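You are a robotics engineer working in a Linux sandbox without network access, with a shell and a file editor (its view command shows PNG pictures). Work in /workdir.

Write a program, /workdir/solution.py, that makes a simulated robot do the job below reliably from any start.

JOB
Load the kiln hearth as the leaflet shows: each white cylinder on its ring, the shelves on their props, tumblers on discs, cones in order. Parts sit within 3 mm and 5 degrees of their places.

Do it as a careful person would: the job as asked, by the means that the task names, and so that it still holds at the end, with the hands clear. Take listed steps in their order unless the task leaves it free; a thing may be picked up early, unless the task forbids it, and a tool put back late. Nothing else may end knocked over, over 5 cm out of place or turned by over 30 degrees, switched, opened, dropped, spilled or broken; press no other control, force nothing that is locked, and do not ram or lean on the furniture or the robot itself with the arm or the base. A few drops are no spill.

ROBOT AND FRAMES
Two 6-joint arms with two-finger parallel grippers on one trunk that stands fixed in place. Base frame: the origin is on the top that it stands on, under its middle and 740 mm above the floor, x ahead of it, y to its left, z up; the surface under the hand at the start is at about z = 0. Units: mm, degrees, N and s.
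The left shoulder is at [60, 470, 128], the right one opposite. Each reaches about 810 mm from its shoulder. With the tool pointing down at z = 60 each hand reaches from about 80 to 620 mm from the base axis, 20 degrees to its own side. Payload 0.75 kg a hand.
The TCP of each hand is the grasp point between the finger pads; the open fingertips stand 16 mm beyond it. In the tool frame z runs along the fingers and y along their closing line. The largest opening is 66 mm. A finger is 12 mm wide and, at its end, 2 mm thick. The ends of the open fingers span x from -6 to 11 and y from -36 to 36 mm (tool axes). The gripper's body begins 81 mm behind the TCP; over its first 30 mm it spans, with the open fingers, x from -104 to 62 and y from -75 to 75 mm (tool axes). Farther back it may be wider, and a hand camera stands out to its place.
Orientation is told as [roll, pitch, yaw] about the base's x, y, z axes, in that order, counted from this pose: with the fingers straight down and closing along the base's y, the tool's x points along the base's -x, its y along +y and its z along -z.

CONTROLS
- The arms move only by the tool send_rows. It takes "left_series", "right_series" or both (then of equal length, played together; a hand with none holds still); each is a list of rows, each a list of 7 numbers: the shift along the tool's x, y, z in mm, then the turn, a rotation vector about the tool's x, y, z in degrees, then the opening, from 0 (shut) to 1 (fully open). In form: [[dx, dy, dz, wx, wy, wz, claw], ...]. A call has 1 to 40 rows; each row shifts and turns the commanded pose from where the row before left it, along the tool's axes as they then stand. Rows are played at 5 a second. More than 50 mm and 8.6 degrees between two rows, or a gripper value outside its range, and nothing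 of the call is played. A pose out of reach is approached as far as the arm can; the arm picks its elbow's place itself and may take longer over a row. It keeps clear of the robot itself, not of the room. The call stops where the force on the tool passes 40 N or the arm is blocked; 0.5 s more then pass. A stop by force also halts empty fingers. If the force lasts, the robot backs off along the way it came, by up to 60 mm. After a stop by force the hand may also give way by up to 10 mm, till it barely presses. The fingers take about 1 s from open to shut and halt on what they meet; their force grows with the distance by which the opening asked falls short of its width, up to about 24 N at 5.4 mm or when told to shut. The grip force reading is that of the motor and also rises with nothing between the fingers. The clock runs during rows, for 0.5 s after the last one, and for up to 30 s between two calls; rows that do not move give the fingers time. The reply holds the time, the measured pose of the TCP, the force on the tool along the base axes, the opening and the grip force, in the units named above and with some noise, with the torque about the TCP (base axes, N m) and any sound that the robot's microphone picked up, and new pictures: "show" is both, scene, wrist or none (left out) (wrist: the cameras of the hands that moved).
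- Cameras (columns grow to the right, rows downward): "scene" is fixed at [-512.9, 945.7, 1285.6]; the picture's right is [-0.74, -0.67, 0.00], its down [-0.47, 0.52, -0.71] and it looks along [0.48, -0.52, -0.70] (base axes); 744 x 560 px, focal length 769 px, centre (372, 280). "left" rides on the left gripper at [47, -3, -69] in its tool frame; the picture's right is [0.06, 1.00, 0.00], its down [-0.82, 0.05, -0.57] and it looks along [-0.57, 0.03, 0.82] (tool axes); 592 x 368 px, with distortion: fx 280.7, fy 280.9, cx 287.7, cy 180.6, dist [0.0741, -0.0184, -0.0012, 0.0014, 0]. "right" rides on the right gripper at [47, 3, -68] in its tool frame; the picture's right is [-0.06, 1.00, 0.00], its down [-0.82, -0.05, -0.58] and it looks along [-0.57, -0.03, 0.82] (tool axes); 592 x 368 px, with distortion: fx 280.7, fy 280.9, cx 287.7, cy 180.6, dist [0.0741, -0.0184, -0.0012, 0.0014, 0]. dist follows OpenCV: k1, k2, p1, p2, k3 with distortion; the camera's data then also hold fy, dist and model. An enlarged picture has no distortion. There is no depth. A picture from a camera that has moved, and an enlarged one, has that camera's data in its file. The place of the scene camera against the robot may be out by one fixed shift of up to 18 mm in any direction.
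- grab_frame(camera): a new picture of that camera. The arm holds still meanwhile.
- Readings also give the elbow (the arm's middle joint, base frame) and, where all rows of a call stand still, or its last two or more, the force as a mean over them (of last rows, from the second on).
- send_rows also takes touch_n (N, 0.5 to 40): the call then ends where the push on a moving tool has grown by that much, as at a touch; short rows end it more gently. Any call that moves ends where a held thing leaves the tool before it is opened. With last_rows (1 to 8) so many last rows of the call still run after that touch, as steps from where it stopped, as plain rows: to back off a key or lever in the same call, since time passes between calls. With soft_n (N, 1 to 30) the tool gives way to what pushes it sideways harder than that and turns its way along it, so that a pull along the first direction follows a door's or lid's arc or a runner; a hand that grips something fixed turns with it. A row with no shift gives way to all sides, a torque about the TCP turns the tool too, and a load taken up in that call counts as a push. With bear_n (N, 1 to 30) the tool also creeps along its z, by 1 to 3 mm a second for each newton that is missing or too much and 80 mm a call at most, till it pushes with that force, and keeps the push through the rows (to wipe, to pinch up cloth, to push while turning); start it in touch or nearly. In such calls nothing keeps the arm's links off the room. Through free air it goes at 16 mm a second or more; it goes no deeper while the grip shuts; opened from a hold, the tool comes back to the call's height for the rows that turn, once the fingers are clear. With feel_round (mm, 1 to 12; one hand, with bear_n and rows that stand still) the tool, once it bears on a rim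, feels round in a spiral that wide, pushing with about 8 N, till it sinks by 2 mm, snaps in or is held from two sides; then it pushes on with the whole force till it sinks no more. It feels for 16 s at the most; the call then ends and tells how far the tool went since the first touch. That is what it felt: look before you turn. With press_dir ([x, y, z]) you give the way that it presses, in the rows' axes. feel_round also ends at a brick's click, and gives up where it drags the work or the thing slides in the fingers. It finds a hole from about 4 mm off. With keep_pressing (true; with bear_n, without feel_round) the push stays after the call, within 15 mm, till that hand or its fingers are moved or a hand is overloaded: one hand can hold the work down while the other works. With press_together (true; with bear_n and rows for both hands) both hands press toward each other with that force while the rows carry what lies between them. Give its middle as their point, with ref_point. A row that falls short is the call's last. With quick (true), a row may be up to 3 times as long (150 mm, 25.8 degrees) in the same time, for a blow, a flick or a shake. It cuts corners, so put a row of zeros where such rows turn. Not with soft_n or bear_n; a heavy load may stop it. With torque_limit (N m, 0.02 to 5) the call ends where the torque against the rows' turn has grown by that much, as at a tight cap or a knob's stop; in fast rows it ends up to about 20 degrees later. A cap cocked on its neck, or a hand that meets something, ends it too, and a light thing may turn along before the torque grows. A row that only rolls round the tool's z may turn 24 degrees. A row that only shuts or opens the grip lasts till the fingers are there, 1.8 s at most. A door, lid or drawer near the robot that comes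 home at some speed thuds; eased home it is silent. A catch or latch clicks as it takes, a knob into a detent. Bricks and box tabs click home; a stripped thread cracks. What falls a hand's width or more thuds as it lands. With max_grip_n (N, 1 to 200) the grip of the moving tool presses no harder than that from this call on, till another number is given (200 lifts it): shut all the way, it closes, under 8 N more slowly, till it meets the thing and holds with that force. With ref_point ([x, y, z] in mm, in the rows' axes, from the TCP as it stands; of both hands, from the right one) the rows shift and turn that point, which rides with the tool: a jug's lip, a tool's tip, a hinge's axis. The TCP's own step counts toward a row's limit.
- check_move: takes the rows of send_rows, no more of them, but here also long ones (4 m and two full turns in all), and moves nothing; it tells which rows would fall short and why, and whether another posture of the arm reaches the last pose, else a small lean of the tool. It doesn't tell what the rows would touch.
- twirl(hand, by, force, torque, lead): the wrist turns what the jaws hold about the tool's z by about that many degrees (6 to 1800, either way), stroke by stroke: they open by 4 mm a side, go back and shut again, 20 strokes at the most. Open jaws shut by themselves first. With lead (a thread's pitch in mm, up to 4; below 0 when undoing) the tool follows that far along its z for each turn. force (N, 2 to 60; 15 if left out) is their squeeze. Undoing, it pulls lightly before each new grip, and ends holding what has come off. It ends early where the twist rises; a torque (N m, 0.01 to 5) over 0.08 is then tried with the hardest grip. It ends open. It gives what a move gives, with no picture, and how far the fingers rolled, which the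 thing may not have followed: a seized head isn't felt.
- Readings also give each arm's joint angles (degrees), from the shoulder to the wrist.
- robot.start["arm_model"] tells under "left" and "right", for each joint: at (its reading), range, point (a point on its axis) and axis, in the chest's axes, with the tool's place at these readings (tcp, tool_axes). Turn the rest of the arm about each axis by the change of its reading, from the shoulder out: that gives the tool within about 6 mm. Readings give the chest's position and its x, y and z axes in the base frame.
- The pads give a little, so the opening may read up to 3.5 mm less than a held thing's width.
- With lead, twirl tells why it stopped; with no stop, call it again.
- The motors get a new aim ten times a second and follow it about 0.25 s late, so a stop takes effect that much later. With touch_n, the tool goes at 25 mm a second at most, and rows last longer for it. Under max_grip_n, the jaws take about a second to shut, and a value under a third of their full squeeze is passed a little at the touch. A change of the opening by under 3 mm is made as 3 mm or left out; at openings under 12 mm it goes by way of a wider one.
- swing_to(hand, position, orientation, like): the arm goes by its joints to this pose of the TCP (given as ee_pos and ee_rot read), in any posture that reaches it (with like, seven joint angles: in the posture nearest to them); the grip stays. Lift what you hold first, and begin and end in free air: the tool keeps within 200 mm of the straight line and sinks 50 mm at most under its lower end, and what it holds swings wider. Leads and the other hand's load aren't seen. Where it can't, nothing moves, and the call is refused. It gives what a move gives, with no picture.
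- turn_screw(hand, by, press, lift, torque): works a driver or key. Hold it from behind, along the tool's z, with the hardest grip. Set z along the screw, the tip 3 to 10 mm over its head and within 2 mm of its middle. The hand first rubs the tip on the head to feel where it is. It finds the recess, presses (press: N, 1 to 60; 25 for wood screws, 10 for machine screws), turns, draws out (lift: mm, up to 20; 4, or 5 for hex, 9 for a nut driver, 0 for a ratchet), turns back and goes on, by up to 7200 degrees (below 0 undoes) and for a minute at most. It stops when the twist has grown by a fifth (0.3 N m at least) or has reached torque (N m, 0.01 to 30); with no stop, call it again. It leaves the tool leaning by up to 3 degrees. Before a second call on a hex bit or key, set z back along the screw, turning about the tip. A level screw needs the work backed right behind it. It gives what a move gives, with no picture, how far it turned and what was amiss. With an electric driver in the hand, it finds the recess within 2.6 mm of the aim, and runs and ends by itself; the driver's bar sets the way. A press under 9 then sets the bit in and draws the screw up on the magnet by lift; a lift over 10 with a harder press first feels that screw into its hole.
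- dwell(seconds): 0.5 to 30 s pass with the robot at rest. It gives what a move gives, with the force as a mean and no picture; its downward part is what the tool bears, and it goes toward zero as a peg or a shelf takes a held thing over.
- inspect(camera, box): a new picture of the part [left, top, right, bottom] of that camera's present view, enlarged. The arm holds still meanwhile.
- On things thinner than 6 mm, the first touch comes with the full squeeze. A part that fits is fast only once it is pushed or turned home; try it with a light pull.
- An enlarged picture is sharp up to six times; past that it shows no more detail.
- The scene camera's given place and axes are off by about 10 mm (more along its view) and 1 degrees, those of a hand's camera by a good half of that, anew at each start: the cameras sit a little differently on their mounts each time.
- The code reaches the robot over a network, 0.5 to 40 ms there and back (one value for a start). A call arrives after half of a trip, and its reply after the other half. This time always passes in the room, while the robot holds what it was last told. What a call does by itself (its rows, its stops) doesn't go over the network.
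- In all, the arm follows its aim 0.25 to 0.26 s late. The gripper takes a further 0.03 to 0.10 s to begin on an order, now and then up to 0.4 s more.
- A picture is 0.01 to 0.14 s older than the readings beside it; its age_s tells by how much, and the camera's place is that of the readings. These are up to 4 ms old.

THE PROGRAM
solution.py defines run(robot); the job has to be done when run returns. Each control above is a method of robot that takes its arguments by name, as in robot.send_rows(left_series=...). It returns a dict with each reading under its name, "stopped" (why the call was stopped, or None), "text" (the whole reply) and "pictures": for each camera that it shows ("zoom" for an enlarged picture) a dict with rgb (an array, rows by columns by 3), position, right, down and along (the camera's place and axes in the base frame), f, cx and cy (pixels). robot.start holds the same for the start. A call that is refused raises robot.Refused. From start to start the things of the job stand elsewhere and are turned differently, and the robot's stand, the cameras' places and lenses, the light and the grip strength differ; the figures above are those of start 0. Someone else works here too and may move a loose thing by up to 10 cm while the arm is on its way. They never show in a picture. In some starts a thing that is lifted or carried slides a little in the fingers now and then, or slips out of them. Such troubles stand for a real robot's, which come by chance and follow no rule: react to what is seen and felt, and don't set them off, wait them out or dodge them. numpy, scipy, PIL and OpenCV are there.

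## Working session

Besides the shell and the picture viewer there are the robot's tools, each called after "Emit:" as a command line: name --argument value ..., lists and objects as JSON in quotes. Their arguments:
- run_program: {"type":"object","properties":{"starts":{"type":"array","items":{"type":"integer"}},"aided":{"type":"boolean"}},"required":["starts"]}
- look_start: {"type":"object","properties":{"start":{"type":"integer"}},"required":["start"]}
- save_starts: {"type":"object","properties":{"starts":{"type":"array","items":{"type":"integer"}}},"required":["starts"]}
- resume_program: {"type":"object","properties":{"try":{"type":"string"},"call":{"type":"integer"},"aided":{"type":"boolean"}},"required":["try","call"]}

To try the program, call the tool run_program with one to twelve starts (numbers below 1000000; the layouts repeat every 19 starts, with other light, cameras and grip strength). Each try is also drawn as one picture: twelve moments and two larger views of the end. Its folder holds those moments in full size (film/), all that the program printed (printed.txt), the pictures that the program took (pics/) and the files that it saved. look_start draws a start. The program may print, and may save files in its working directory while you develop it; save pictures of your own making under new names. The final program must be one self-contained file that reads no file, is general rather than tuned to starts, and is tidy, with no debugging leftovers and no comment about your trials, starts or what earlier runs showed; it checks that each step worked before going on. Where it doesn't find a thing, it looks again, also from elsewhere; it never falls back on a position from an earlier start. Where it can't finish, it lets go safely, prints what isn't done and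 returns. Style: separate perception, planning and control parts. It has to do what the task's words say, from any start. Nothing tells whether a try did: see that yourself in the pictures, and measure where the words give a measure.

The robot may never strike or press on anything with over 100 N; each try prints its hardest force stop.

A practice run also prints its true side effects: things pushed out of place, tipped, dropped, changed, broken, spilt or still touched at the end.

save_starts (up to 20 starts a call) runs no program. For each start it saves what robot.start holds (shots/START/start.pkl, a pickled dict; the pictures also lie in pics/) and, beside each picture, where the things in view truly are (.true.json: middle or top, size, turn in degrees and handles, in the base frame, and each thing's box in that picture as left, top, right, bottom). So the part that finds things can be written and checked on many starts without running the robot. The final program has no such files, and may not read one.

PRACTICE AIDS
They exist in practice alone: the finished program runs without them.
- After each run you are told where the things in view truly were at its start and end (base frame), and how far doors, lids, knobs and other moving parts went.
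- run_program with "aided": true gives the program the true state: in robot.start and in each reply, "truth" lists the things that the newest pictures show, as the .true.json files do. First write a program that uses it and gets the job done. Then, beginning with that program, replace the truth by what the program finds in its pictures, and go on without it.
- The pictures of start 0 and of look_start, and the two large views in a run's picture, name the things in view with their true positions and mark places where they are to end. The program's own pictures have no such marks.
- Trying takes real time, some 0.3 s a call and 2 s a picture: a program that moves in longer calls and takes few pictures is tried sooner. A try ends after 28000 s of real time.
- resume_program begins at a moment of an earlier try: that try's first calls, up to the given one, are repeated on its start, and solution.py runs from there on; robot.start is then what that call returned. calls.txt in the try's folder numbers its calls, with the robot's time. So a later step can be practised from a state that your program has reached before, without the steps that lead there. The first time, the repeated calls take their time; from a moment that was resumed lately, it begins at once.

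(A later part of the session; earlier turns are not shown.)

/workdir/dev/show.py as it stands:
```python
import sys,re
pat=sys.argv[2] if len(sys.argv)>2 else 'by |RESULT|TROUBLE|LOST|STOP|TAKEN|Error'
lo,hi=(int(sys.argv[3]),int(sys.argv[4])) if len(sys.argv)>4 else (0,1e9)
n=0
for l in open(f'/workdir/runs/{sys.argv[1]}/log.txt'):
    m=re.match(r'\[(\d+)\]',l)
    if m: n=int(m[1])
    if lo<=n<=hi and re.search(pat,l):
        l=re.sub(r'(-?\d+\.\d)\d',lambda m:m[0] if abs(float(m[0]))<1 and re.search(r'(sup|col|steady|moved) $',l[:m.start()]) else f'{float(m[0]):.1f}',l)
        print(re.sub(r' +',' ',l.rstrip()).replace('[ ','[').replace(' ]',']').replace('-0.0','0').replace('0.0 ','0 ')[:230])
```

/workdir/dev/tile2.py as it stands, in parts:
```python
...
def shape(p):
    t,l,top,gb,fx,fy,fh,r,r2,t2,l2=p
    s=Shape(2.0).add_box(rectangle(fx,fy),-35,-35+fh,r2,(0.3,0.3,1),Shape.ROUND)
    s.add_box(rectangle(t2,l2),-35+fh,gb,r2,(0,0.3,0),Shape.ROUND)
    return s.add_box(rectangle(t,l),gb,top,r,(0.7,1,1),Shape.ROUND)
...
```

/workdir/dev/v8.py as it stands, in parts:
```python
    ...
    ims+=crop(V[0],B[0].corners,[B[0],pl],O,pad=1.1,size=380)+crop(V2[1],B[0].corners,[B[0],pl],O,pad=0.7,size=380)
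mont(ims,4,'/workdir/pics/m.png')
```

```bash
cd /workdir; cat src/h_job.py src/e3_transfers.py
```

```text
# ======================================================================================================
# The job
# ======================================================================================================

class Job:
    """Loads the leaflet's places in their order, and checks each."""

    MOST_STEPS = 18   # for any one place

    def __init__(self, robot):
        self.cell = Cell(robot)
        self.world = self.cell.world
        self.surveyor = Surveyor(self.cell)
        self.planner = Planner(self.world, self.cell.arms)
        self.steps, self.placings = Counter(), Counter()

    @property
    def open_slots(self):
        return [slot for slot in PLAN if slot not in self.world.loaded]

    def prepare(self):
        self.surveyor.calibrate()
        self.surveyor.survey()

    def choose(self, slot):
        """The next transfer for a slot. While there is none, the parts for it are looked at anew."""
        world = self.world
        for _ in range(4):
            if not any(thing.kind is slot.kind for thing in world.loose):
                self.surveyor.search_everywhere()
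            transfer = self.planner.next_transfer(slot)
            while not transfer and world.trim_clutter(slot.kind):
                transfer = self.planner.next_transfer(slot)
            transfer = transfer or self.planner.next_push(slot)
            if transfer:
                return transfer
            log("NOTE no transfer")  # dev
            for thing in [thing for thing in world.loose if thing.kind is slot.kind]:
                world.forget(thing)
                self.surveyor.search(thing.position)
        raise Trouble(f"no {slot.kind.name} was found that the hands can take")

    def limit(self, slot):
        """The share of the tolerance that a part may use: the more often it was placed, the more."""
        return min(0.58 + 0.08 * self.placings[slot], 0.93)

    def review(self):
        """Look the load over; a part that others hold in place is only taken up again if it is beyond the tolerance."""
        free = [slot for slot, thing in self.world.loaded.items()
                if not slot.depth and self.planner.topmost(thing) is thing]
        self.surveyor.review({slot: self.limit(slot) + 0.06 if slot in free else 1.0 for slot in PLAN})

    def advance(self, slot):
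        """Count a part that is seen at a slot as loaded, or else make one transfer towards that."""
        self.steps[slot] += 1
        if self.steps[slot] > self.MOST_STEPS:
            raise Trouble(f"the {slot.name} could not be brought to its place")
        for thing in self.world.loose:
            if thing.kind is slot.kind and self.world.error(slot, thing) < self.limit(slot):
                return self.world.count_loaded(slot, thing)
        checkpoint(self)  # dev
        transfer = self.choose(slot)
        log(f"{slot.name}: {transfer.thing.kind.name} at {transfer.thing.position} by {transfer.arm.hand} tilt {angle_between(transfer.tool[:3, 2], -Z):.0f} skew {transfer.skew} cost {transfer.cost:.1f} final {transfer.final} to {transfer.goal[:3, 3]}")  # dev
        self.world.unload(transfer.thing)
        handler = Handler(self.cell, transfer, slot)
        try:
            handler.run()
            self.placings[slot] += transfer.final
            if transfer.final: log(f"RESULT {slot.name} {3 * self.world.error(slot, transfer.thing):.1f} mm {misplacement(transfer.thing, self.world.target(slot))[1]:.1f} deg")  # dev
        except Trouble as trouble:
            self.take_stock(transfer, trouble)
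            if np.linalg.norm((handler.mishap - self.world.hearth.position)[:2]) < 220 + transfer.thing.shape.bounds[1]:
                self.review()

    def take_stock(self, transfer, trouble):
        """After a transfer has failed, find what has moved and note what to shun."""
        if isinstance(trouble, Shifted):
            self.surveyor.follow_hearth()
        else:
            self.planner.failures.append((transfer, 0.4 if isinstance(trouble, Lost) else 1.0))
        if isinstance(trouble, Lost):
            log("LOST", trouble)  # dev
            self.surveyor.search(trouble.near)

    def work(self):
        """Load everything; each layer is looked over before the next covers it, and all of them at the end."""
        for cover in (SHELF, DISC, YELLOW, None):
            stage = list(itertools.takewhile(lambda slot: slot.kind is not cover, PLAN))
            while self.open_slots and self.open_slots[0] in stage:
                self.advance(self.open_slots[0])
                if not self.open_slots or self.open_slots[0] not in stage:
                    self.review()

    def withdraw(self):
        for arm in self.cell.arms:
            self.cell.park(arm)


def run(robot):
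    job = Job(robot)
    try:
        job.prepare()
        job.work()
    except (Trouble, robot.Refused) as trouble:
        print(f"Stopped: {trouble}.")
    job.withdraw()
    names = [slot.name for slot in job.open_slots]
    print(f"Not loaded: {', '.join(names)}." if names else "The hearth is loaded as the leaflet shows.")


# ======================================================================================================
# Planning: the transfers that take a part to its place
# ======================================================================================================

@dataclass
class Transfer:
    """One hand takes a part with one grasp and sets it down at a goal; the cost includes what must follow."""
    thing: Part
    arm: object
    grasp: Grasps
    tool: np.ndarray
    skew: float
    goal: np.ndarray
    final: bool
    cost: float


def way_out(tool):
    """The direction nearest to up in which open fingers slide off a part."""
    return unit(Z - tool[:3, 1] * tool[2, 1])


def lookout(model, tool, opening, obstacles):
    """A pose back from a grasp, from which the hand's camera sees the part and the way down to it is free."""
    hover = shifted(tool, HOVER * way_out(tool))
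    for distance, share in itertools.product((110, 80, 140, 55), (0, 0.35, 0.7, 1)):
        pose = shifted(tool, distance * unit((1 - share) * way_out(tool) - share * tool[:3, 2]))
        _, row, depth = transform(inverse(pose @ model.mount), transform(tool, 20 * Z))
        joints = model.joints(straight_line(pose, hover, 15.0))
        if abs(row) < 0.5 * depth and joint_room(joints).min() > 1:
            gaps = arm_clearance(model, joints, opening, obstacles, limit=16)
            if gaps.min() >= gaps[-1] - 1:
                return pose
    return hover


def relay_poses(kind, relief, world, near, downs):
    """Poses in which a part can be set down on free spots."""
    poses = []
    for down in downs:
        rest = kind.resting(down, 0, 0, 0, 0)
        radius = np.linalg.norm(transform(rest, kind.shape.corners)[:, :2], axis=1).max()
        spots = relief.free_spots(world, radius, near, 16 if len(downs) == 1 else 8)
        poses += [kind.resting(down, *spot, yaw) for spot in spots for yaw in kind.yaws(down, 30)]
    return np.array(poses).reshape(-1, 4, 4)


def overhanging_poses(kind, relief, world):
    """Poses in which a cone lies on a board with its thin half over the edge."""
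    lying = kind.resting(kind.rests[1], 0, 0, BOARD_TOP, 0)
    outwards = turn(Z * -np.degrees(np.arctan2(lying[1, 2], lying[0, 2])))
    poses, corners = [], at_height(rectangle(*BOARD_SIZE), 0)
    for board, (start, end) in itertools.product(world.boards, zip(corners, np.roll(corners, -1, 0))):
        axes = np.column_stack([cross(unit(end - start), Z), unit(end - start), Z])
        poses += [board.pose @ make_pose(axes @ outwards, spot) @ lying for spot in along(start, end, 28.0)]
    poses = np.array(poses)
    return poses[(relief.room(shifted(poses, 5 * Z), kind.shape.solids[0].surface) > 11)
                 & world.on_table(poses[:, :3, 3])]


def laid_down(thing):
    """The part as it would lie at the table's level, if it fell over to the nearest of its rests."""
    downs = np.array([(thing.pose @ thing.kind.symmetries)[:, :3, :3] @ down for down in thing.kind.rests])
    down = min(downs.reshape(-1, 3), key=lambda direction: direction[2])
    pose = motion(np.append(np.zeros(3), unit(cross(down, -Z)) * angle_between(down, -Z)), thing.position) @ thing.pose
    return part(thing.kind, shifted(pose, -transform(pose, thing.shape.corners)[:, 2].min() * Z))


def pushing_spots(thing, way):
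    """Spots for the fingertips behind a part: each with its gap to the part, and a cost."""
    axes = np.array([way, cross(Z, way), Z])
    points = thing.surface @ axes.T
    for side, height, gap in itertools.product((0.5, 0.15, 0.85), (0.35, 0.7), (11, 19, 29)):
        _, across, up = points.min(0) + np.ptp(points, axis=0) * [0, side, height]
        met = points[(np.abs(points[:, 1] - across) < 7) & (points[:, 2] > up + 2)]
        if len(met):
            yield np.array([met[:, 0].min() - gap, across, up]) @ axes, gap, 10 * abs(side - 0.5) + 3 * height + gap / 8


def pick_costs(arm, thing, relief):
    """For each grasp on a part: its cost, the tool's pose and its skew, which is tried if nothing else is easy."""
    grasps, options = GRASPS[thing.kind], []
    for skew in SKEWS:
        costs, tools = station_costs(arm.model, thing.kind, thing.pose[None], grasps.skewed(skew), relief, arm.joints)
        options.append((costs[0] + 0.9 * abs(skew), tools[0], np.full(len(grasps.costs), skew)))
        if options[0][0].min() < 15 or thing.kind in (DISC, SHELF):
            break
    columns = [np.array(column) for column in zip(*options)]
    return [column[columns[0].argmin(0), np.arange(len(grasps.costs))] for column in columns]


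def plan_placing(arm, thing, width, goals, relief):
    """The best of the goals for a part as it lies in the fingers, turned as suits the hand.

    Also returns from how high the part has to be let go, if the fingertips would touch down before it.
    """
    grip = inverse(thing.pose) @ arm.tool
    grasp = Grasps(grip[None], np.array([width]), transform(grip, PADS)[None], np.zeros(1))
    for drop in (0.0, 1.5, 3.0, 4.5):
        costs, tools = station_costs(arm.model, thing.kind, shifted(goals, drop * Z), grasp, relief, arm.joints)
        if costs.min(initial=np.inf) < np.inf:
            return shifted(tools[costs.argmin(), 0] @ inverse(grip), -drop * Z), drop
    raise Trouble(f"the {thing.kind.name} can't be set down as it is held")


class Planner:
    """Chooses the next transfer, and shuns those that have failed."""

    def __init__(self, world, arms):
        self.world, self.arms = world, arms
        self.random = np.random.default_rng(0)
        self.failures = []   # transfers, each with how much it counts against its grasp

    def penalties(self, kind):
        """For each arm and grasp, a cost that grows ever faster with the failures of grasps like it."""
        grasps = GRASPS[kind]
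        counts = np.zeros((len(self.arms), len(grasps.costs)))
        for failed, weight in self.failures:
            if failed.thing.kind is kind:
                angles = angle_between(grasps.tools[:, :3, 2], failed.grasp.tools[:3, 2])
                alike = np.exp(-(angles / 15) ** 2) * (np.abs(grasps.widths - failed.grasp.widths) < 1)
                counts += weight * np.outer([1.0 if arm is failed.arm else 0.4 for arm in self.arms], alike)
        return 2 * counts + 3 * counts ** 2

    def transfer(self, thing, target, ignored=()):
        """The first transfer of the best way that brings a part to the target; with none, to any free spot.

        A way is one transfer, or leads over up to three free spots where the part is taken anew.
        """
        kind, grasps, relief = thing.kind, GRASPS[thing.kind], Relief(self.world.bodies(thing, *ignored))
        handling = grasps.costs + self.penalties(kind)
        everything = np.ones(handling.shape, bool)

        def costs_at(poses, wanted):
            costs = np.full((len(poses), *wanted.shape), np.inf)
            for index, arm in enumerate(self.arms):
                costs[:, index, wanted[index]] = station_costs(arm.model, kind, poses, grasps[wanted[index]], relief)[0]
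            return costs

        def cheapest(totals, goals, final):
            goal, arm, grasp = np.unravel_index(totals.argmin(), totals.shape)
            return Transfer(thing, self.arms[arm], grasps[grasp], tools[arm, grasp], skews[arm, grasp],
                            goals[goal], final, totals.min())

        picks, tools, skews = map(np.array, zip(*(pick_costs(arm, thing, relief) for arm in self.arms)))
        picks, ends = picks + handling, [thing.pose] if target is None else [thing.pose, target]
        places = np.full(picks.shape, np.inf) if target is None else costs_at(target[None], everything)[0]
        best = cheapest((picks + places)[None], [target], True)
        least = picks.min() + (0 if target is None else (places + handling).min() + RELAY_COST)
        for downs in (kind.rests[:1], kind.rests):
            if least == np.inf or best.cost < least + (1.5 if len(downs) == 1 else 15):
                break
            relays = relay_poses(kind, relief, self.world, np.array(ends)[:, :3, 3], downs)
            if kind in CONES and len(downs) > 1:
                relays = np.vstack([relays, overhanging_poses(kind, relief, self.world)])
            if len(relays):
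                wanted = (picks < picks.min() + 8) | (places < places.min() + 5) if len(downs) == 1 else everything
                stations = costs_at(relays, wanted)
                onward, arrivals = np.zeros(len(relays)), places
                for _ in range(0 if target is None else 3):
                    onward = (stations + handling + arrivals).min((1, 2)) + RELAY_COST
                    arrivals = np.minimum(places, (stations + onward[:, None, None]).min(0))
                onward += np.linalg.norm(relays[:, None, :3, 3] - np.array(ends)[:, :3, 3], axis=2).sum(1) / 500
                relayed = cheapest(picks + stations + onward[:, None, None], relays, False)
                best = relayed if relayed.cost < best.cost else best
        return best

    def push_outcomes(self, thing, shifts, relief):
        """For rows of ever longer shifts: how hard a part is to lift once it is pushed so far; infinite if it jams."""
        points, flat = thing.surface, laid_down(thing)
        sunk = (relief.widened(-4)[relief.indices(points + shifts[..., None, :])] - points[:, 2]).max(-1)
        levels = relief.height(flat.surface + shifts[..., None, :]).max(-1)
        free = np.maximum.accumulate(sunk, axis=1) < sunk[0, 0] + 5
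        free &= self.world.on_table(flat.position + shifts)
        lying, lifts = free & (levels < max(SLAT_TOP, points[:, 2].min()) + 2), np.where(free, 40.0, np.inf)
        poses = shifted(np.tile(flat.pose, (lying.sum(), 1, 1)), shifts[lying] + np.outer(levels[lying], Z))
        grasps = GRASPS[thing.kind]
        for arm in self.arms:
            costs = station_costs(arm.model, thing.kind, poses, grasps, relief)[0] + grasps.costs
            lifts[lying] = np.minimum(lifts[lying], costs.min(1))
        return lifts

    def push(self, thing):
        """The push with the fingertips that takes a part to where it is easiest to lift.

        Its outcome is hard to foresee, so the choice among pushes that seem alike is left to chance.
        """
        ways, lengths = at_height(polygon(1, 16), 0), np.arange(-20, 220, 10)
        relief, with_thing = Relief(self.world.bodies(thing)), Relief(self.world.bodies())
        outcomes = self.push_outcomes(thing, ways[:, None] * np.maximum(lengths, 0)[:, None], relief)
        outcomes += np.where(lengths < 25, np.inf, lengths / 25) + self.random.uniform(0, 6, (len(ways), 1))
        fan = [make_pose(turn(Z * yaw)) @ tool for tool, *_ in grasp_fan(np.zeros(3), Y, 0, depth=0.0, step=15)
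               if tool[2, 2] < -0.6 for yaw in range(0, 360, 20)]
        options = [(row, shifted(tool, spot), gap, cost) for row, way in enumerate(ways) if outcomes[row].min() < np.inf
                   for spot, gap, cost in pushing_spots(thing, way) for tool in fan]
        plans = []
        for arm in self.arms if options else ():
            rows, tools, gaps, costs = map(np.array, zip(*options))
            costs = costs + hand_costs(arm.model, tools, 2 * FINGER_GAP, with_thing)
            best = np.argsort(costs + outcomes[rows].min(1))[:1500]
            shifts = np.maximum(lengths + gaps[best, None] - 6, 0)[..., None] * ways[rows[best], None]
            on_way = shifted(tools[best].repeat(len(lengths), axis=0), shifts.reshape(-1, 3))
            on_way = hand_costs(arm.model, on_way, 2 * FINGER_GAP, relief).reshape(len(best), -1)
            totals = costs[best, None] + np.maximum.accumulate(on_way, axis=1) + outcomes[rows[best]]
            row, length = np.unravel_index(totals.argmin(), totals.shape)
            tool, goal = tools[best[row]], shifted(thing.pose, shifts[row, length])
            fingertips = Grasps(inverse(thing.pose) @ tool, 0.0, np.zeros(3), 0.0)
            plans.append(Transfer(thing, arm, fingertips, tool, 0, goal, False, totals.min()))
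        return min((plan for plan in plans if plan.cost < np.inf), key=lambda plan: plan.cost, default=None)

    def with_clearing(self, transfer, target, kept=()):
        """The transfer, or one that takes a neighbour out of its way if that is worth it."""
        thing = transfer.thing
        spots = np.array([thing.position] if target is None else [thing.position, target[:3, 3]])
        gaps = {other: other.distance(spots).min() - thing.shape.bounds[1]
                for other in self.world.loose if other is not thing and other not in kept}
        near = sorted((other for other in gaps if gaps[other] < 70), key=gaps.get)
        if transfer.cost < 12 or not near or self.transfer(thing, target, near).cost + 9 >= transfer.cost:
            return transfer
        costs = {other: self.transfer(thing, target, [other]).cost for other in near[:4]}
        for other in sorted(costs, key=costs.get):
            clearing = self.transfer(other, None)
            if not kept:
                clearing = self.with_clearing(clearing, None, [thing])
            if clearing.cost < np.inf and (transfer.cost == np.inf or clearing.cost + costs[other] < transfer.cost):
                return clearing
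        return transfer

    def topmost(self, thing):
        """The part itself or, if others lie over it, the one of them that has to go first."""
        lifted = [part(thing.kind, shifted(thing.pose, height * Z)) for height in (8, 25, 50)]
        over = [other for other in self.world.parts if other.position[2] > thing.position[2] + 2
                and other not in self.world.riders(thing) and any(overlap(body, other, 2.5) for body in lifted)]
        return self.topmost(max(over, key=lambda other: other.position[2])) if over else thing

    def options(self, slot):
        """Parts, each with the pose that it has to be taken to (None: out of the way), to get on with a slot."""
        place = part(slot.kind, self.world.target(slot))
        lifted = part(slot.kind, shifted(place.pose, 2 * Z))
        there = [thing for thing in self.world.loose if overlap(lifted, thing, -3.0)]
        if self.topmost(place) not in [place, *there]:
            return [(self.topmost(place), None)]
        strangers = [thing for thing in there if thing.kind is not slot.kind or len(there) > 1]
        things = strangers or there or [thing for thing in self.world.loose if thing.kind is slot.kind]
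        if not things:   # the part may be hidden under one that does not lie flat
            things = strangers = [thing for thing in self.world.loose
                                  if misplacement(thing, laid_down(thing).pose)[1] > 8]
        return [(top, place.pose if top is thing and not strangers else None)
                for thing in things for top in [self.topmost(thing)]]

    def next_transfer(self, slot):
        """The transfer that brings a slot nearer to being loaded; None if there is none."""
        plans = [(self.transfer(thing, target), target) for thing, target in self.options(slot)]
        for transfer, target in sorted(plans, key=lambda plan: plan[0].cost + 10 * (plan[1] is None)):
            transfer = self.with_clearing(transfer, target)
            if transfer.cost < np.inf:
                return transfer
        return None

    def next_push(self, slot):
        """A push that frees one of the parts for a slot; None if there is none."""
        return next(filter(None, (self.push(thing) for thing, _ in self.options(slot))), None)
```

```bash
cd /workdir; python dev/show.py 052_start355 '.' 1150 1330 | cut -c1-200 | head -120
```

```text
[1150] drift [-0.2 -0.6 0.6 0.1 0 0] sup 0.80 ev 483 scene [-0.8 0.9 0.8] 0.8/1019
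[1150] held steady 0.73/59 moved 0.76/61 [-0.3 0 -0.2 0.1 0.4 0.1]
[1150] afar [0.1 0 0.3 -0.2 0 -0.1] 0.8/87
[1154] drift [0.7 0.6 -0.6 0.1 0.3 0] sup 0.71 ev 300 scene [-0.7 0.8 0.8] 0.8/1089
[1154] held steady 0.56/45 moved 0.67/54 [-0.2 0.1 0.3 -0.1 -0.2 0.0]
[1154] afar [0.6 0.7 -0.6 -0.1 0.1 -0.2] 0.8/85
[1158] settled after 3 [0.2 -0.2 -0.3 -0.1 0.1 0.1]
[1159] lowered [0.1 -0.2 2.5] [-0.1 -0.5 0.2 0 0.1 0.1] [-1. -0.9 -1.4]
[1162] drift [0 0.2 0 -0.1 0.1 0] sup 0.74 ev 274 scene [-0.6 0.7 0.7] 0.8/1105
[1162] held steady 0.23/18 moved 0.64/51 [0.3 0.7 -0.2 -0.1 -0.4 -0.1] TAKEN
[1162] afar [0.8 0.7 -0.3 -0.2 0.2 -0.3] 0.8/80
[1162] at goal [0.1 -0.5 0.3 0.2 0.2 0.0]
[1167] drift [-0.8 -0.8 0.2 -0. -0.4 0.1] sup 0.78 ev 684 scene [-0.7 0.8 0.7] 0.8/1118
[1167] sight [0 -0.5 0.2 -0.1 0.2 0.2] sup 0.76 ev 208
[1167] RESULT tile 1.0 mm 0.2 deg
[1180] check narrow cylinder 0.6 sup 0.70/16
[1180] check wide cylinder 1.2 sup 0.71/14
[1180] check medium cylinder 0.1 sup 0.63/45
[1180] check rear right prop 0.4 sup 0.89/58
[1180] check front right prop 0.2 sup 0.70/89
[1180] check rear left prop 0.2 sup 0.95/39
[1180] check front left prop 0.3 sup 0.83/98
[1180] check rear shelf 0.2 sup 0.69/278
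[1180] check front shelf 0.3 sup 0.65/414
[1180] check left disc 0.4 sup 0.85/121
[1180] check right disc 0.3 sup 0.87/77
[1180] check green tumbler 0.2 sup 0.82/147
[1180] check blue tumbler 0.2 sup 0.77/170
[1180] check plaque 0.6 sup 0.87/476
[1180] check tile 0.5 sup 0.64/200
[1180] CHECKPOINT t=1361 cpu=267 mem=641
[1180] yellow cone: yellow cone at [85.2 -280.6 30.] by right tilt 20 skew 0 cost 2.3 final True to [325.7 -0.1 161.]
[1182] sight [-1.2 -0.1 0.3 0 0 0.8] sup 0.86 ev 45
[1184] sight [-0.4 0 0.3 0 -0.1 -0.1] sup 0.90 ev 49
[1184] settled after 0 [0.1 0.5 -0.5 -0.4 0.3 0.4]
[1186] sight [0 0.1 0.3 -0.1 -0.1 0.1] sup 0.94 ev 62
[1189] settled after 3 [0.2 0.8 1.0 0.3 -0.2 -0.1]
[1190] at grasp [-1.3 -1.2 -0.8 -0.2 0.2 -0.2]
[1191] gap 9.3 of 9.8 [-1.1 -1.0 -0.6 -0.2 0.2 -0.2]
[1192] closed [-0.5 0 -0.2 0.3 -0.1 -1.1] sup 0.78 ev 8
[1194] held steady 0.78/8 moved 0.81/8 [0.4 -0.1 0.1 -0. -0.7 -0.6]
[1197] held steady 0.70/7 moved 0.74/7 [0 0 0 0.3 -0.2 -1.0]
[1198] witness left
[1201] drift [-0.2 0.1 0.2 0.2 0 -0.2] sup 0.67 ev 380 scene [-0.2 -0.7 -0.3] 0.6/275
[1201] plaque [0.7 -0.1 -0. -0. 0. 1.1] 0.8/96
[1201] held steady 0.68/7 moved 0.74/7 [0 0 -0. 0.3 -0.2 -1.1]
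[1201] afar [-0.2 0 -0.2 0.1 -0.1 0.1] 0.8/32
[1205] drift [0.2 0 0.1 -0.1 0.1 -0.1] sup 0.67 ev 274 scene [-0.5 0.6 0.4] 0.6/179
[1205] plaque [0.4 0.1 -0. -0. 0. -0.9] 0.6/61
[1205] held steady 0.73/7 moved 0.79/7 [0 0 0 0.2 -0.1 -1.1]
[1205] afar [-0.1 0.1 -0.4 0 0 0.3] 0.9/36
[1209] drift [-0.1 0.4 -0.4 -0.1 -0.2 0] sup 0.66 ev 286 scene [-0.6 0.7 0.5] 0.5/164
[1209] plaque [0 -0.2 -0. -0. 0. 0.0] 0.6/63
[1209] held steady 0.73/7 moved 0.79/7 [0 0 0 0 0 -0.9]
[1209] afar [0 0.1 -0.4 -0.1 0.1 0.3] 0.9/35
[1210] settled after 0 [-0.1 0.1 -0.1 0.1 0 -0.1]
[1215] lowered [-0.1 0.1 11.7] [-0.8 0.5 0 0. 0 0.1] [-2.7 -7.1 -4.9]
[1218] drift [0.6 0.2 -0.3 -0.2 0.2 0.1] sup 0.66 ev 263 scene [-0.5 1.1 0.9] 0.6/169
[1218] plaque [-0.1 -0.1 0 -0. 0. -0.3] 0.7/59
[1218] held steady 0.19/0 moved 0.96/5 [0.4 0.1 16.5 0 -0.8 0.3] TAKEN
[1218] afar [0.7 -0.1 0.3 0.2 -0.1 -0.2] 0.2/5
[1218] at goal [3.9 3.6 -15.0 -0.2 0.5 0.0]
[1222] held steady 0.32/9 moved 0.52/12 [-0.1 0 -0.1 13.1 1.3 -28.2]
[1223] witness left
[1226] drift [-1.0 0.2 0.6 0.1 -0.2 -0.1] sup 0.68 ev 443 scene [-0.5 0.3 0.1] 0.6/287
[1226] plaque [0 0 0 -0. 0. 0] 0.8/94
[1226] held steady 0.30/8 moved 0.71/6 [0.2 0.1 -17.5 0.5 0.2 -1.5]
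[1226] afar [0 0 0.4 0 -0.2 0.0] 0.1/9
[1230] drift [0.1 -0.3 -0.5 -0.1 0 -0.1] sup 0.66 ev 345 scene [-0.2 0 0.5] 0.6/208
[1230] plaque [0 0. -0. -0. 0. 0.1] 0.8/73
[1230] held steady 0.13/3 moved 0.50/15 [0.3 -0.3 0.1 1.3 -0.1 0.3] TAKEN
[1230] afar [-0.4 0 -0.1 0 -0.1 0.0] 0.2/12
[1234] drift [-0.1 0.2 0.2 0.1 -0.1 0.0] sup 0.68 ev 351 scene [-0.3 -0. 0.5] 0.6/216
[1234] plaque [0. 0 0 0. 0. 0.0] 0.8/76
[1234] held steady 0.22/7 moved 0.57/14 [1.0 -1.0 0.3 7.6 -3.6 -25.3] TAKEN
[1234] afar [-0.3 0.1 -0.9 0 0 0.1] 0.1/7
[1239] settled after 4 [0.2 -0.2 0.5 0 -0.1 -0.1]
[1241] lowered [0.3 -0.3 12.3] [-0.3 -1.1 0.1 -0.2 0 -0.1] [-3.8 -9.6 -6.9]
[1244] drift [0.2 0.1 0.1 -0.1 0.1 0.1] sup 0.74 ev 366 scene [-0.3 0.4 0.7] 0.6/218
[1244] plaque [-0.2 -0.1 -0.1 0 0. -0.3] 0.9/116
[1244] held steady 0.42/8 moved 0.92/5 [-1.4 0.9 -0.7 -10 2.8 26.0]
[1244] afar [0 0 0.2 0.1 0.2 0.1] 0.1/8
[1244] at goal [-0.2 -1.2 0.2 -0.1 0 0.3]
[1249] drift [0.1 -0.3 0.1 0.2 0.1 0.1] sup 0.71 ev 593 scene [-0.1 0.2 0.7] 0.6/260
[1249] plaque [-0. 0 0 0. 0. 0.1] 0.8/177
[1249] sight [-0.8 -1.5 0.4 0 0. -0.3] sup 0.24 ev 24
[1249] TROUBLE the yellow cone is not where it should be
[1251] LOST the yellow cone is not where it should be
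```

```bash
cd /workdir; cat src/g3_handling.py
```

```text
# ======================================================================================================
# Control: picking and placing, guided by the cameras
# ======================================================================================================

NUDGES = np.vstack([np.zeros((2, 3)), at_height(polygon(0.8, 3), 0)])   # of the aim, on each try at a recess
IN_HAND = (1.2, 0.3, 1.2, 0.5, 1.0, 0.7)   # the spread of a held part's pose, along the tool's axes


class Handler:
    """Carries out one transfer."""

    def __init__(self, cell, transfer, slot):
        self.cell, self.world, self.transfer, self.slot = cell, cell.world, transfer, slot
        self.arm, self.thing = transfer.arm, transfer.thing
        self.camera, self.calibrated = cell.cameras[self.arm], self.arm.model
        self.witness = cell.scene            # the camera that gives a second view of the placing
        self.width, self.opening = float(transfer.grasp.widths), float(transfer.grasp.openings)
        self.origin = self.thing.pose
        self.grip = self.first_grip = None   # the tool's pose in the frame of the part, while that is held
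        self.mishap = None                   # where the tool was when trouble came

    @property
    def others(self):
        return self.world.bodies(self.thing)

    def lose(self, thing, why):
        self.world.forget(thing)
        raise Lost(f"the {thing.kind.name} {why}", thing.position)

    def check_surroundings(self, spot):
        """Make sure that the loose parts round a spot are still where they were."""
        near = [other for other in self.world.loose
                if other is not self.thing and np.linalg.norm(other.position - spot) < 200]
        if near:
            points = np.vstack([other.corners for other in near])
            views = [self.camera.view(points, 1.1), self.cell.scene.view(points, 1.1)]
            for other in near:
                if not still_there(views, other, self.world.bodies(other)):
                    self.lose(other, "is no longer where it was")

    def sight_resting(self, views, reach):
        """Measure the part; as the level that it rests on is known, an error of height is the arm's."""
        arm, thing = self.arm, self.thing
        fit = fit_resting(views, thing, self.others, reach)
        found = part(thing.kind, fit.shift @ thing.pose)
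        log(f"   sight {twist_between(thing.pose, found.pose)} sup {fit.support:.2f} ev {fit.evidence:.0f}"); snap("sight", views, [found], self.others)  # dev
        if fit.support < 0.4 and fit.expected > 25:
            self.lose(thing, "is not where it should be")
        thing.pose, thing.sure = seated(found), thing.sure or fit.support > 0.66
        if np.linalg.norm(turn_vector(fit.shift[:3, :3])) > 30 and thing.kind.turns:
            raise Trouble(f"the {thing.kind.name} is turned otherwise than it seemed")
        arm.model = arm.model.moved(make_pose(position=thing.position - found.position))

    def close_up(self, padding=1.4):
        return [self.camera.view(self.thing.corners, padding)]

    def approach(self):
        """Bring the open fingers round the part; returns the grasp in the part's frame."""
        arm, thing, cell = self.arm, self.thing, self.cell
        grip = inverse(thing.pose) @ self.transfer.tool
        cell.make_way(arm)
        arm.asked_opening = self.opening
        cell.go(arm, arm.model.joints(lookout(arm.model, self.transfer.tool, self.opening, cell.obstacles(arm))))
        self.sight_resting(self.close_up(1.8), 8.0)
        self.check_surroundings(thing.position)
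        if Relief(self.others).hand_room((thing.pose @ grip)[None], self.opening)[0] < 0.6 * TIGHTEST:
            raise Trouble(f"there is no room for that grasp on the {thing.kind.name}")
        up = way_out(thing.pose @ grip)
        arm.glide(shifted(thing.pose @ grip, HOVER * up), 20.0)
        self.sight_resting(self.close_up(), 4.0)
        arm.settle(shifted(thing.pose @ grip, HOVER * up), 1.2)
        arm.glide(shifted(thing.pose @ grip, 4 * up), 10.0)
        self.sight_resting(self.close_up(), 3.0)
        arm.settle(shifted(thing.pose @ grip, 4 * up), 0.9)
        arm.glide(thing.pose @ grip, 3.0, free=False)
        log("   at grasp", twist_between(thing.pose @ grip, arm.tool))  # dev
        return grip

    def grasp(self):
        """Shut the fingers on the part, and measure where that has left it."""
        arm, thing, grip = self.arm, self.thing, self.approach()
        arm.set_fingers(0)
        log(f"   gap {arm.opening:.1f} of {self.width:.1f}", twist_between(thing.pose @ grip, arm.tool))  # dev
        if not arm.holding or not -4.5 < arm.opening - self.width < (4.0 if thing.kind in CONES else 1.5):
            raise Trouble(f"the fingers did not close squarely on the {thing.kind.name}")
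        across, closing = arm.tool[:3, :2].T
        centring = closing * (closing @ twist_between(thing.pose @ grip, arm.tool)[:3])
        righting = motion(np.append(centring, across * self.transfer.skew), transform(arm.tool, PADS))
        centred = Body(thing.shape, righting @ thing.pose)
        views = self.close_up()
        fit = register(views, [centred], centred.position, (0.7, 0.7, 0.3, 0.5, 0.5, 1.5), 1.5, self.others)
        log(f"   closed {twist_between(np.eye(4), inverse(arm.tool) @ fit.shift @ arm.tool, 9 * Z)} sup {fit.support:.2f} ev {fit.evidence:.0f}"); snap("closed", views, [Body(thing.shape, fit.shift @ centred.pose)], self.others)  # dev
        self.origin = thing.pose = fit.shift @ centred.pose
        self.grip = self.first_grip = inverse(thing.pose) @ arm.tool

    def push(self):
        """Push the part along with the fingertips, step by step and only while it yields."""
        arm, thing, shift = self.arm, self.thing, self.transfer.goal[:3, 3] - self.thing.position
        grip = self.approach()
        start = thing.pose @ grip
        for tool in straight_line(start, shifted(start, shift), 10.0)[1:]:
            arm.glide(tool, 4.0, free=False)
            log("   pushing", twist_between(tool, arm.tool)[:3], arm.force)  # dev
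            if (tool - arm.tool)[:3, 3] @ unit(shift) > 5.5:
                break
        arm.back_off(-6 * unit(shift))
        thing.pose = shifted(thing.pose, (arm.tool - start)[:3, 3] * [1, 1, 0])
        self.lose(thing, "was pushed aside")

    def raise_part(self):
        self.move_part(shifted(self.thing.pose, HOVER * Z), 9.0)
        self.arm.model = self.calibrated
        self.sight_held(self.close_up())

    def track(self):
        self.thing.pose = self.arm.tool @ inverse(self.grip)

    def move_part(self, pose, stride, within=None, free=True):
        """Take the held part in a straight line to a pose, and settle it there if a tolerance is given."""
        try:
            self.arm.glide(pose @ self.grip, stride, free)
            if within:
                self.arm.settle(pose @ self.grip, within)
        finally:
            self.track()

    def sight_held(self, views):
        arm, thing = self.arm, self.thing
        if not arm.holding:
            raise Trouble(f"the {thing.kind.name} slipped out")
        self.track()
        fit = fit_held(views, thing, arm.tool, self.first_grip, self.others)
        snap("held", views, [Body(thing.shape, fit.shift @ thing.pose)], self.others)  # dev
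        self.adopt(fit)
        return fit

    def adopt(self, fit):
        """Take over a fit of the held part, if the pictures bear it out."""
        if fit.support > 0.4:
            self.thing.pose = fit.shift @ self.thing.pose
            self.grip = inverse(self.thing.pose) @ self.arm.tool

    def look_over_load(self):
        """Views of the part from the hand and from afar, lined up with the load; and the arm's error's covariance."""
        arm, world, pivot = self.arm, self.world, transform(self.arm.tool, PADS)
        load, others = world.load, world.bodies(*world.load)
        near = [*self.close_up(), self.camera.view(np.vstack([body.corners for body in load]), 1.0)]
        place = part(self.thing.kind, world.target(self.slot))
        afar = [self.witness.view(np.vstack([self.thing.corners, place.corners]), 1.2)]
        fit = line_up(near, load, pivot, self.camera.DRIFT, 2.5, others)
        arm.model = arm.model.moved(inverse(fit.shift))
        check = line_up(afar, load, pivot, self.witness.DRIFT, 2.5, others)
        log(f"   drift {twist_between(np.eye(4), fit.shift, pivot)} sup {fit.support:.2f} ev {fit.evidence:.0f} scene {twist_between(np.eye(4), check.shift, pivot)[:3]} {check.support:.2f}/{check.evidence:.0f}"); snap("drift", [near[1], *afar], load, others)  # dev
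        if max(fit.support, check.support) < 0.3 and fit.expected > 100:
            raise Shifted("the hearth is no longer where it was")
        if self.slot.depth and self.slot.bases:   # a socket leaves so little play that its plaque is measured each time
            plaque = world.loaded[self.slot.bases[0]]
            found = register(near, [plaque], plaque.position, (1, 1, 0.1, 0.05, 0.05, 1), 3.0, world.bodies(plaque))
            log(f"   plaque {twist_between(np.eye(4), found.shift, plaque.position)} {found.support:.2f}/{found.evidence:.0f}")  # dev
            if found.support > 0.5:
                plaque.pose = found.shift @ plaque.pose
                line_up(afar, [plaque], pivot, (0.4, 0.4, 0.4, 0.02, 0.02, 0.02), 1.0, world.bodies(plaque))
        blank_edges([near[0], *afar], load, others, 0.8)
        return near[:1], afar, doubt(fit, self.camera.DRIFT)

    def sight_over_load(self):
        """Measure the held part against the load: with the hand's camera, and then what that leaves open from afar."""
        near, afar, spread = self.look_over_load()
        spread = spread + doubt(self.sight_held(near), tool_spread(self.arm.tool, IN_HAND))
        fit = fit_from_afar(afar, self.thing, transform(self.arm.tool, PADS), spread, self.others)
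        log(f"   afar {twist_between(np.eye(4), fit.shift, fit.pivot)} {fit.support:.2f}/{fit.evidence:.0f}")  # dev
        self.adopt(fit)

    def bring_above(self, goals):
        """Carry the part over the best of the goals; returns that goal and the height from which to let go."""
        arm, thing, relief = self.arm, self.thing, Relief(self.others)
        for _ in range(4):
            goal, drop = plan_placing(arm, thing, self.width, goals, relief)
            above = shifted(goal, HOVER * Z)
            if np.linalg.norm(twist_between(thing.pose, above)) < 10:
                return goal, drop
            self.cell.make_way(arm)
            self.cell.go(arm, arm.model.joints(above @ self.grip), thing)
            self.sight_held(self.close_up())
        raise Trouble(f"the {thing.kind.name} keeps moving in the fingers")

    def lower(self, pose, depth):
        """Bring the part down to a pose: without pressing on a level, and into a recess while it goes on sinking."""
        def height():
            return self.thing.position[2] - pose[2, 3]

        if not depth:
            self.move_part(shifted(pose, 0.007 * self.thing.shape.bounds[1] * Z), 3.0, free=False)
        before = np.inf
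        while depth and 1.2 < height() < before - 0.7:
            before = height()
            self.move_part(shifted(pose, max(before - 4.5, -2.0) * Z), 3.0, free=False)

    def has_arrived(self, pose, depth, slack):
        """Whether the held part is near enough to a pose to be let go."""
        across, height, angle = map(np.linalg.norm, np.split(twist_between(pose, self.thing.pose), [2, 3]))
        if depth:
            return angle < 3 * slack and across < 2 * slack and height < 0.4 * depth
        return angle < 3 * slack and across < slack and height < 3 * slack

    def set_down(self, pose, depth, slack):
        """Settle the part just over a pose and lower it; again, but for a socket, if friction has led it astray."""
        for growth in (1.0,) if depth == SOCKET_DEPTH else (1.0, 1.15, 1.3):
            self.move_part(shifted(pose, (depth + 2.8) * Z), 5.0, 0.6 * slack)
            above = twist_between(pose, self.thing.pose)  # dev
            if self.thing.position[2] - pose[2, 3] > depth + 5.3:   # something is in the way
                log("   in the way", above)  # dev
                break
            self.lower(pose, depth)
            log("   lowered", above[:3], twist_between(pose, self.thing.pose), self.arm.force)  # dev
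            if self.has_arrived(pose, depth, growth * slack):
                break

    def aim(self, goal, final):
        """Measure the held part; returns the goal, brought up to date."""
        if not final:
            self.sight_held(self.close_up())
            return goal
        self.sight_over_load()
        return nearest_symmetry(self.thing.kind, self.world.target(self.slot), goal)

    def place(self, goals, final):
        """Set the part down at one of the goals, let go once it is seen there, and see where it has come to rest."""
        depth, slack = (self.slot.depth, 0.9) if final else (0.0, 2.0)
        for attempt, nudge in enumerate(NUDGES):
            goal, drop = self.bring_above(goals)
            if not final:
                self.check_surroundings(goal[:3, 3])
            elif depth == SOCKET_DEPTH:
                self.witness = self.cell.post_watch(self.arm, self.thing, goal)
                log("   witness", self.witness.name)  # dev
            for height in (12, 5) if depth == SOCKET_DEPTH else (12,):
                self.move_part(shifted(self.aim(goal, final), (drop + depth + height) * Z), 10.0)
            goal = self.aim(goal, final)
            self.set_down(shifted(goal, drop * Z + nudge * (depth > 0)), depth, slack)
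            goal = self.aim(goal, final)
            log("   at goal", twist_between(shifted(goal, drop * Z), self.thing.pose))  # dev
            if self.has_arrived(shifted(goal, drop * Z), depth, slack * (1.9 + 0.3 * attempt)):
                return self.release(goal, final)
            self.lift()
        raise Trouble(f"the {self.thing.kind.name} does not go into its place")

    def straighten(self, goal):
        """Set a part right where it lies, with its riders in it."""
        self.set_down(self.aim(goal, True), 0.0, 0.7)
        self.release(goal, True)

    def release(self, goal, final):
        self.let_go(goal)
        self.sight_resting(sum(self.look_over_load()[:2], []) if final else self.close_up(), 5.0)

    def lift(self):
        self.arm.back_off(HOVER * Z)
        self.track()

    def let_go(self, goal):
        self.arm.set_fingers(self.opening)
        self.thing.pose, self.grip = goal, None
        self.arm.back_off(HOVER * way_out(self.arm.tool))

    def put_aside(self):
        """Get rid of the held part: on a free spot, or where it was taken, or else on whatever lies under it."""
        thing, relief = self.thing, Relief(self.others)
        self.lift()
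        for downs in (thing.kind.rests[:1], thing.kind.rests, None):
            goals = relay_poses(thing.kind, relief, self.world, thing.position, downs) if downs else self.origin[None]
            try:
                return self.place(goals, False)
            except Trouble as trouble:
                log("   put aside:", trouble)  # dev
                if self.grip is None:
                    raise
                if not self.arm.holding:
                    return self.recover()
        with contextlib.suppress(Trouble):
            self.arm.back_off(Z * (relief.height(thing.corners) - thing.corners[:, 2]).max())
        self.track()
        self.let_go(thing.pose)
        self.lose(thing, "had to be let go")

    def recover(self):
        """After trouble, leave the hand empty and clear of the part."""
        arm = self.arm
        if self.grip is not None and arm.holding and not self.world.riders(self.thing):
            return self.put_aside()
        if arm.holding:
            arm.set_fingers(self.opening)
        if self.grip is not None:
            self.track()
        arm.back_off(HOVER * way_out(arm.tool))
        if self.grip is not None:
            self.lose(self.thing, "slipped out")

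    def run(self):
        try:
            if not self.width:
                return self.push()
            self.grasp()
            if self.world.riders(self.thing):
                return self.straighten(self.transfer.goal)
            self.raise_part()
            self.place(self.transfer.goal[None], self.transfer.final)
        except Trouble as trouble:
            log("TROUBLE", trouble)  # dev
            self.mishap = self.arm.tool[:3, 3]
            self.recover()
            raise
        finally:
            self.arm.model = self.calibrated
            self.cell.make_way(self.arm)
```

```bash
cd /workdir; ls runs/052_start355/snap | awk -F_ '$1>=1209 && $1<=1260' ; grep -n "def fit_held" -A62 src/d3_tracking.py; grep -n "def fit_from_afar" -A30 src/d3_tracking.py
```

```text
1209_drift.pkl
1209_drift0.jpg
1209_drift1.jpg
1209_held.pkl
1209_held0.jpg
1218_drift.pkl
1218_drift0.jpg
1218_drift1.jpg
1218_held.pkl
1218_held0.jpg
1222_held.pkl
1222_held0.jpg
1226_drift.pkl
1226_drift0.jpg
1226_drift1.jpg
1226_held.pkl
1226_held0.jpg
1230_drift.pkl
1230_drift0.jpg
1230_drift1.jpg
1230_held.pkl
1230_held0.jpg
1234_drift.pkl
1234_drift0.jpg
1234_drift1.jpg
1234_held.pkl
1234_held0.jpg
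1244_drift.pkl
1244_drift0.jpg
1244_drift1.jpg
1244_held.pkl
1244_held0.jpg
1249_drift.pkl
1249_drift0.jpg
1249_drift1.jpg
1249_sight.pkl
1249_sight0.jpg
1249_sight1.jpg
146:def fit_held(views, thing, tool, first_grip, others):
147-    """Fit a part in the fingers: as it lay before, unless it has clearly slid, swung or rolled between them."""
148-    pivot = transform(tool, PADS)
149-
150-    def fit_from(twist, spread, reach):
151-        start = motion(twist, pivot)
152-        fit = register(views, [Body(thing.shape, start @ thing.pose)], pivot, tool_spread(tool, spread), reach, others)
153-        fit.shift = fit.shift @ start
154-        return fit
155-
156-    loose, slides = (3, 0.7, 3, 1.5, 6, 3), [np.zeros(3), 8 * Z, 16 * Z, 8 * X, -8 * X]
157-    steady = fit_from(np.zeros(6), (0.03,) * 6, 0.0)
158-    fits = [fit_from(np.zeros(6), loose, reach) for reach in (1.5, 4.0)]
159-    fits.append(fit_from(twist_between(np.eye(4), tool @ inverse(thing.pose @ first_grip), pivot), loose, 1.5))
160-    if thing.kind in CONES:
161-        fits += [fit_from(np.append(np.zeros(3), roll * thing.pose[:3, 2]), (2, 2, 2, 6, 6, 6), 3.0)
162-                 for roll in (0, 30, -30)]
163-    for swings in ((0,), (12, -12), (25, -25), (45, -45), (70, -70)):
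164-        if max(fit.support for fit in [steady, *fits]) < 0.55:
165-            fits += [fit_from(np.append(tool[:3, :3] @ slide, tool[:3, 1] * swing), loose, 6.0)
166-                     for slide in slides for swing in swings]
167-    moved = max(fits, key=lambda fit: fit.evidence * fit.support ** 2
168-                / (100 + np.linalg.norm(transform(fit.shift, pivot) - pivot)))
169-    clearly = moved.merit > steady.merit + 3 + 0.12 * steady.expected and moved.support > steady.support + 0.08
170-    log(f"   held steady {steady.support:.2f}/{steady.evidence:.0f} moved {moved.support:.2f}/{moved.evidence:.0f}", twist_between(np.eye(4), inverse(tool) @ moved.shift @ tool, 9 * Z), "TAKEN" if clearly else "")  # dev
171-    return moved if clearly else steady
172-
173-
174-def fit_from_afar(views, thing, pivot, spread, others):
175-    """Refine a held part's pose. The hand's camera sees no end of a shelf, so that may be well off lengthwise."""
176-    best = register(views, [thing], pivot, spread, 2.5, others, play=0.3)
177-    for slide in (4, -4, 8, -8) if thing.kind is SHELF else ():
178-        start = make_pose(position=slide * thing.pose[:3, 1])
179-        fit = register(views, [Body(thing.shape, start @ thing.pose)], pivot, spread, 2.5, others, play=0.3)
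180-        fit.shift = fit.shift @ start
181-        if fit.merit > best.merit + 2 + abs(slide) and fit.support > best.support + 0.1:
182-            best = fit
183-    return best
184-
185-
186-def doubt(fit, spread):
187-    """The covariance that a fit leaves of a prior one, with a floor for the errors of the models."""
188-    return np.linalg.inv(fit.information + np.linalg.inv(spread)) + np.diag(np.repeat([0.25, 0.1], 3) ** 2)
189-
190-
191-def line_up(views, bodies, pivot, spread, reach, others):
192-    """Correct the pose of a camera by its views of bodies whose places are known."""
193-    fit = register(views, bodies, pivot, spread, reach, others)
194-    if fit.support < 0.45:
195-        fit.shift, fit.information = np.eye(4), np.zeros((6, 6))
196-    for view in views:
197-        view.move(inverse(fit.shift) @ view.pose)
198-    return fit
199-
200-
201-def fit_resting(views, thing, others, reach):
202-    """Fit a part at rest: as it is thought to lie, unless it fits as well upright, or clearly better otherwise."""
203-    def fit_from(pose, reach, sink, lean):
204-        spread = (5, 5, sink, lean, lean, 8)
205-        fit = register(views, [Body(thing.shape, pose)], thing.position, spread, reach, others, play=0.25)
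206-        fit.shift = fit.shift @ pose @ inverse(thing.pose)
207-        return fit
208-
174:def fit_from_afar(views, thing, pivot, spread, others):
175-    """Refine a held part's pose. The hand's camera sees no end of a shelf, so that may be well off lengthwise."""
176-    best = register(views, [thing], pivot, spread, 2.5, others, play=0.3)
177-    for slide in (4, -4, 8, -8) if thing.kind is SHELF else ():
178-        start = make_pose(position=slide * thing.pose[:3, 1])
179-        fit = register(views, [Body(thing.shape, start @ thing.pose)], pivot, spread, 2.5, others, play=0.3)
180-        fit.shift = fit.shift @ start
181-        if fit.merit > best.merit + 2 + abs(slide) and fit.support > best.support + 0.1:
182-            best = fit
183-    return best
184-
185-
186-def doubt(fit, spread):
187-    """The covariance that a fit leaves of a prior one, with a floor for the errors of the models."""
188-    return np.linalg.inv(fit.information + np.linalg.inv(spread)) + np.diag(np.repeat([0.25, 0.1], 3) ** 2)
189-
190-
191-def line_up(views, bodies, pivot, spread, reach, others):
192-    """Correct the pose of a camera by its views of bodies whose places are known."""
193-    fit = register(views, bodies, pivot, spread, reach, others)
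194-    if fit.support < 0.45:
195-        fit.shift, fit.information = np.eye(4), np.zeros((6, 6))
196-    for view in views:
197-        view.move(inverse(fit.shift) @ view.pose)
198-    return fit
199-
200-
201-def fit_resting(views, thing, others, reach):
202-    """Fit a part at rest: as it is thought to lie, unless it fits as well upright, or clearly better otherwise."""
203-    def fit_from(pose, reach, sink, lean):
204-        spread = (5, 5, sink, lean, lean, 8)
```

```bash
cd /workdir; cat > dev/mont.py <<'EOF'
import sys,cv2,numpy as np
run=sys.argv[1]; names=sys.argv[2:]
ims=[]
for n in names:
    im=cv2.imread(f'/workdir/runs/{run}/snap/{n}.jpg')
    h,w=im.shape[:2]; s=min(480/w,400/h); im=cv2.resize(im,None,fx=s,fy=s)
    c=np.zeros((400,480,3),np.uint8); c[:im.shape[0],:im.shape[1]]=im
    cv2.putText(c,n,(4,16),0,0.55,(0,255,255),1); ims.append(c)
while len(ims)%3: ims.append(np.zeros((400,480,3),np.uint8))
cv2.imwrite('/workdir/pics/m.png',np.vstack([np.hstack(ims[i:i+3]) for i in range(0,len(ims),3)]))
EOF
python dev/mont.py 052_start355 1209_held0 1209_drift1 1218_held0 1218_drift1 1222_held0 1226_held0 1226_drift1 1244_held0 1244_drift1
```

```text
(no output)
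```

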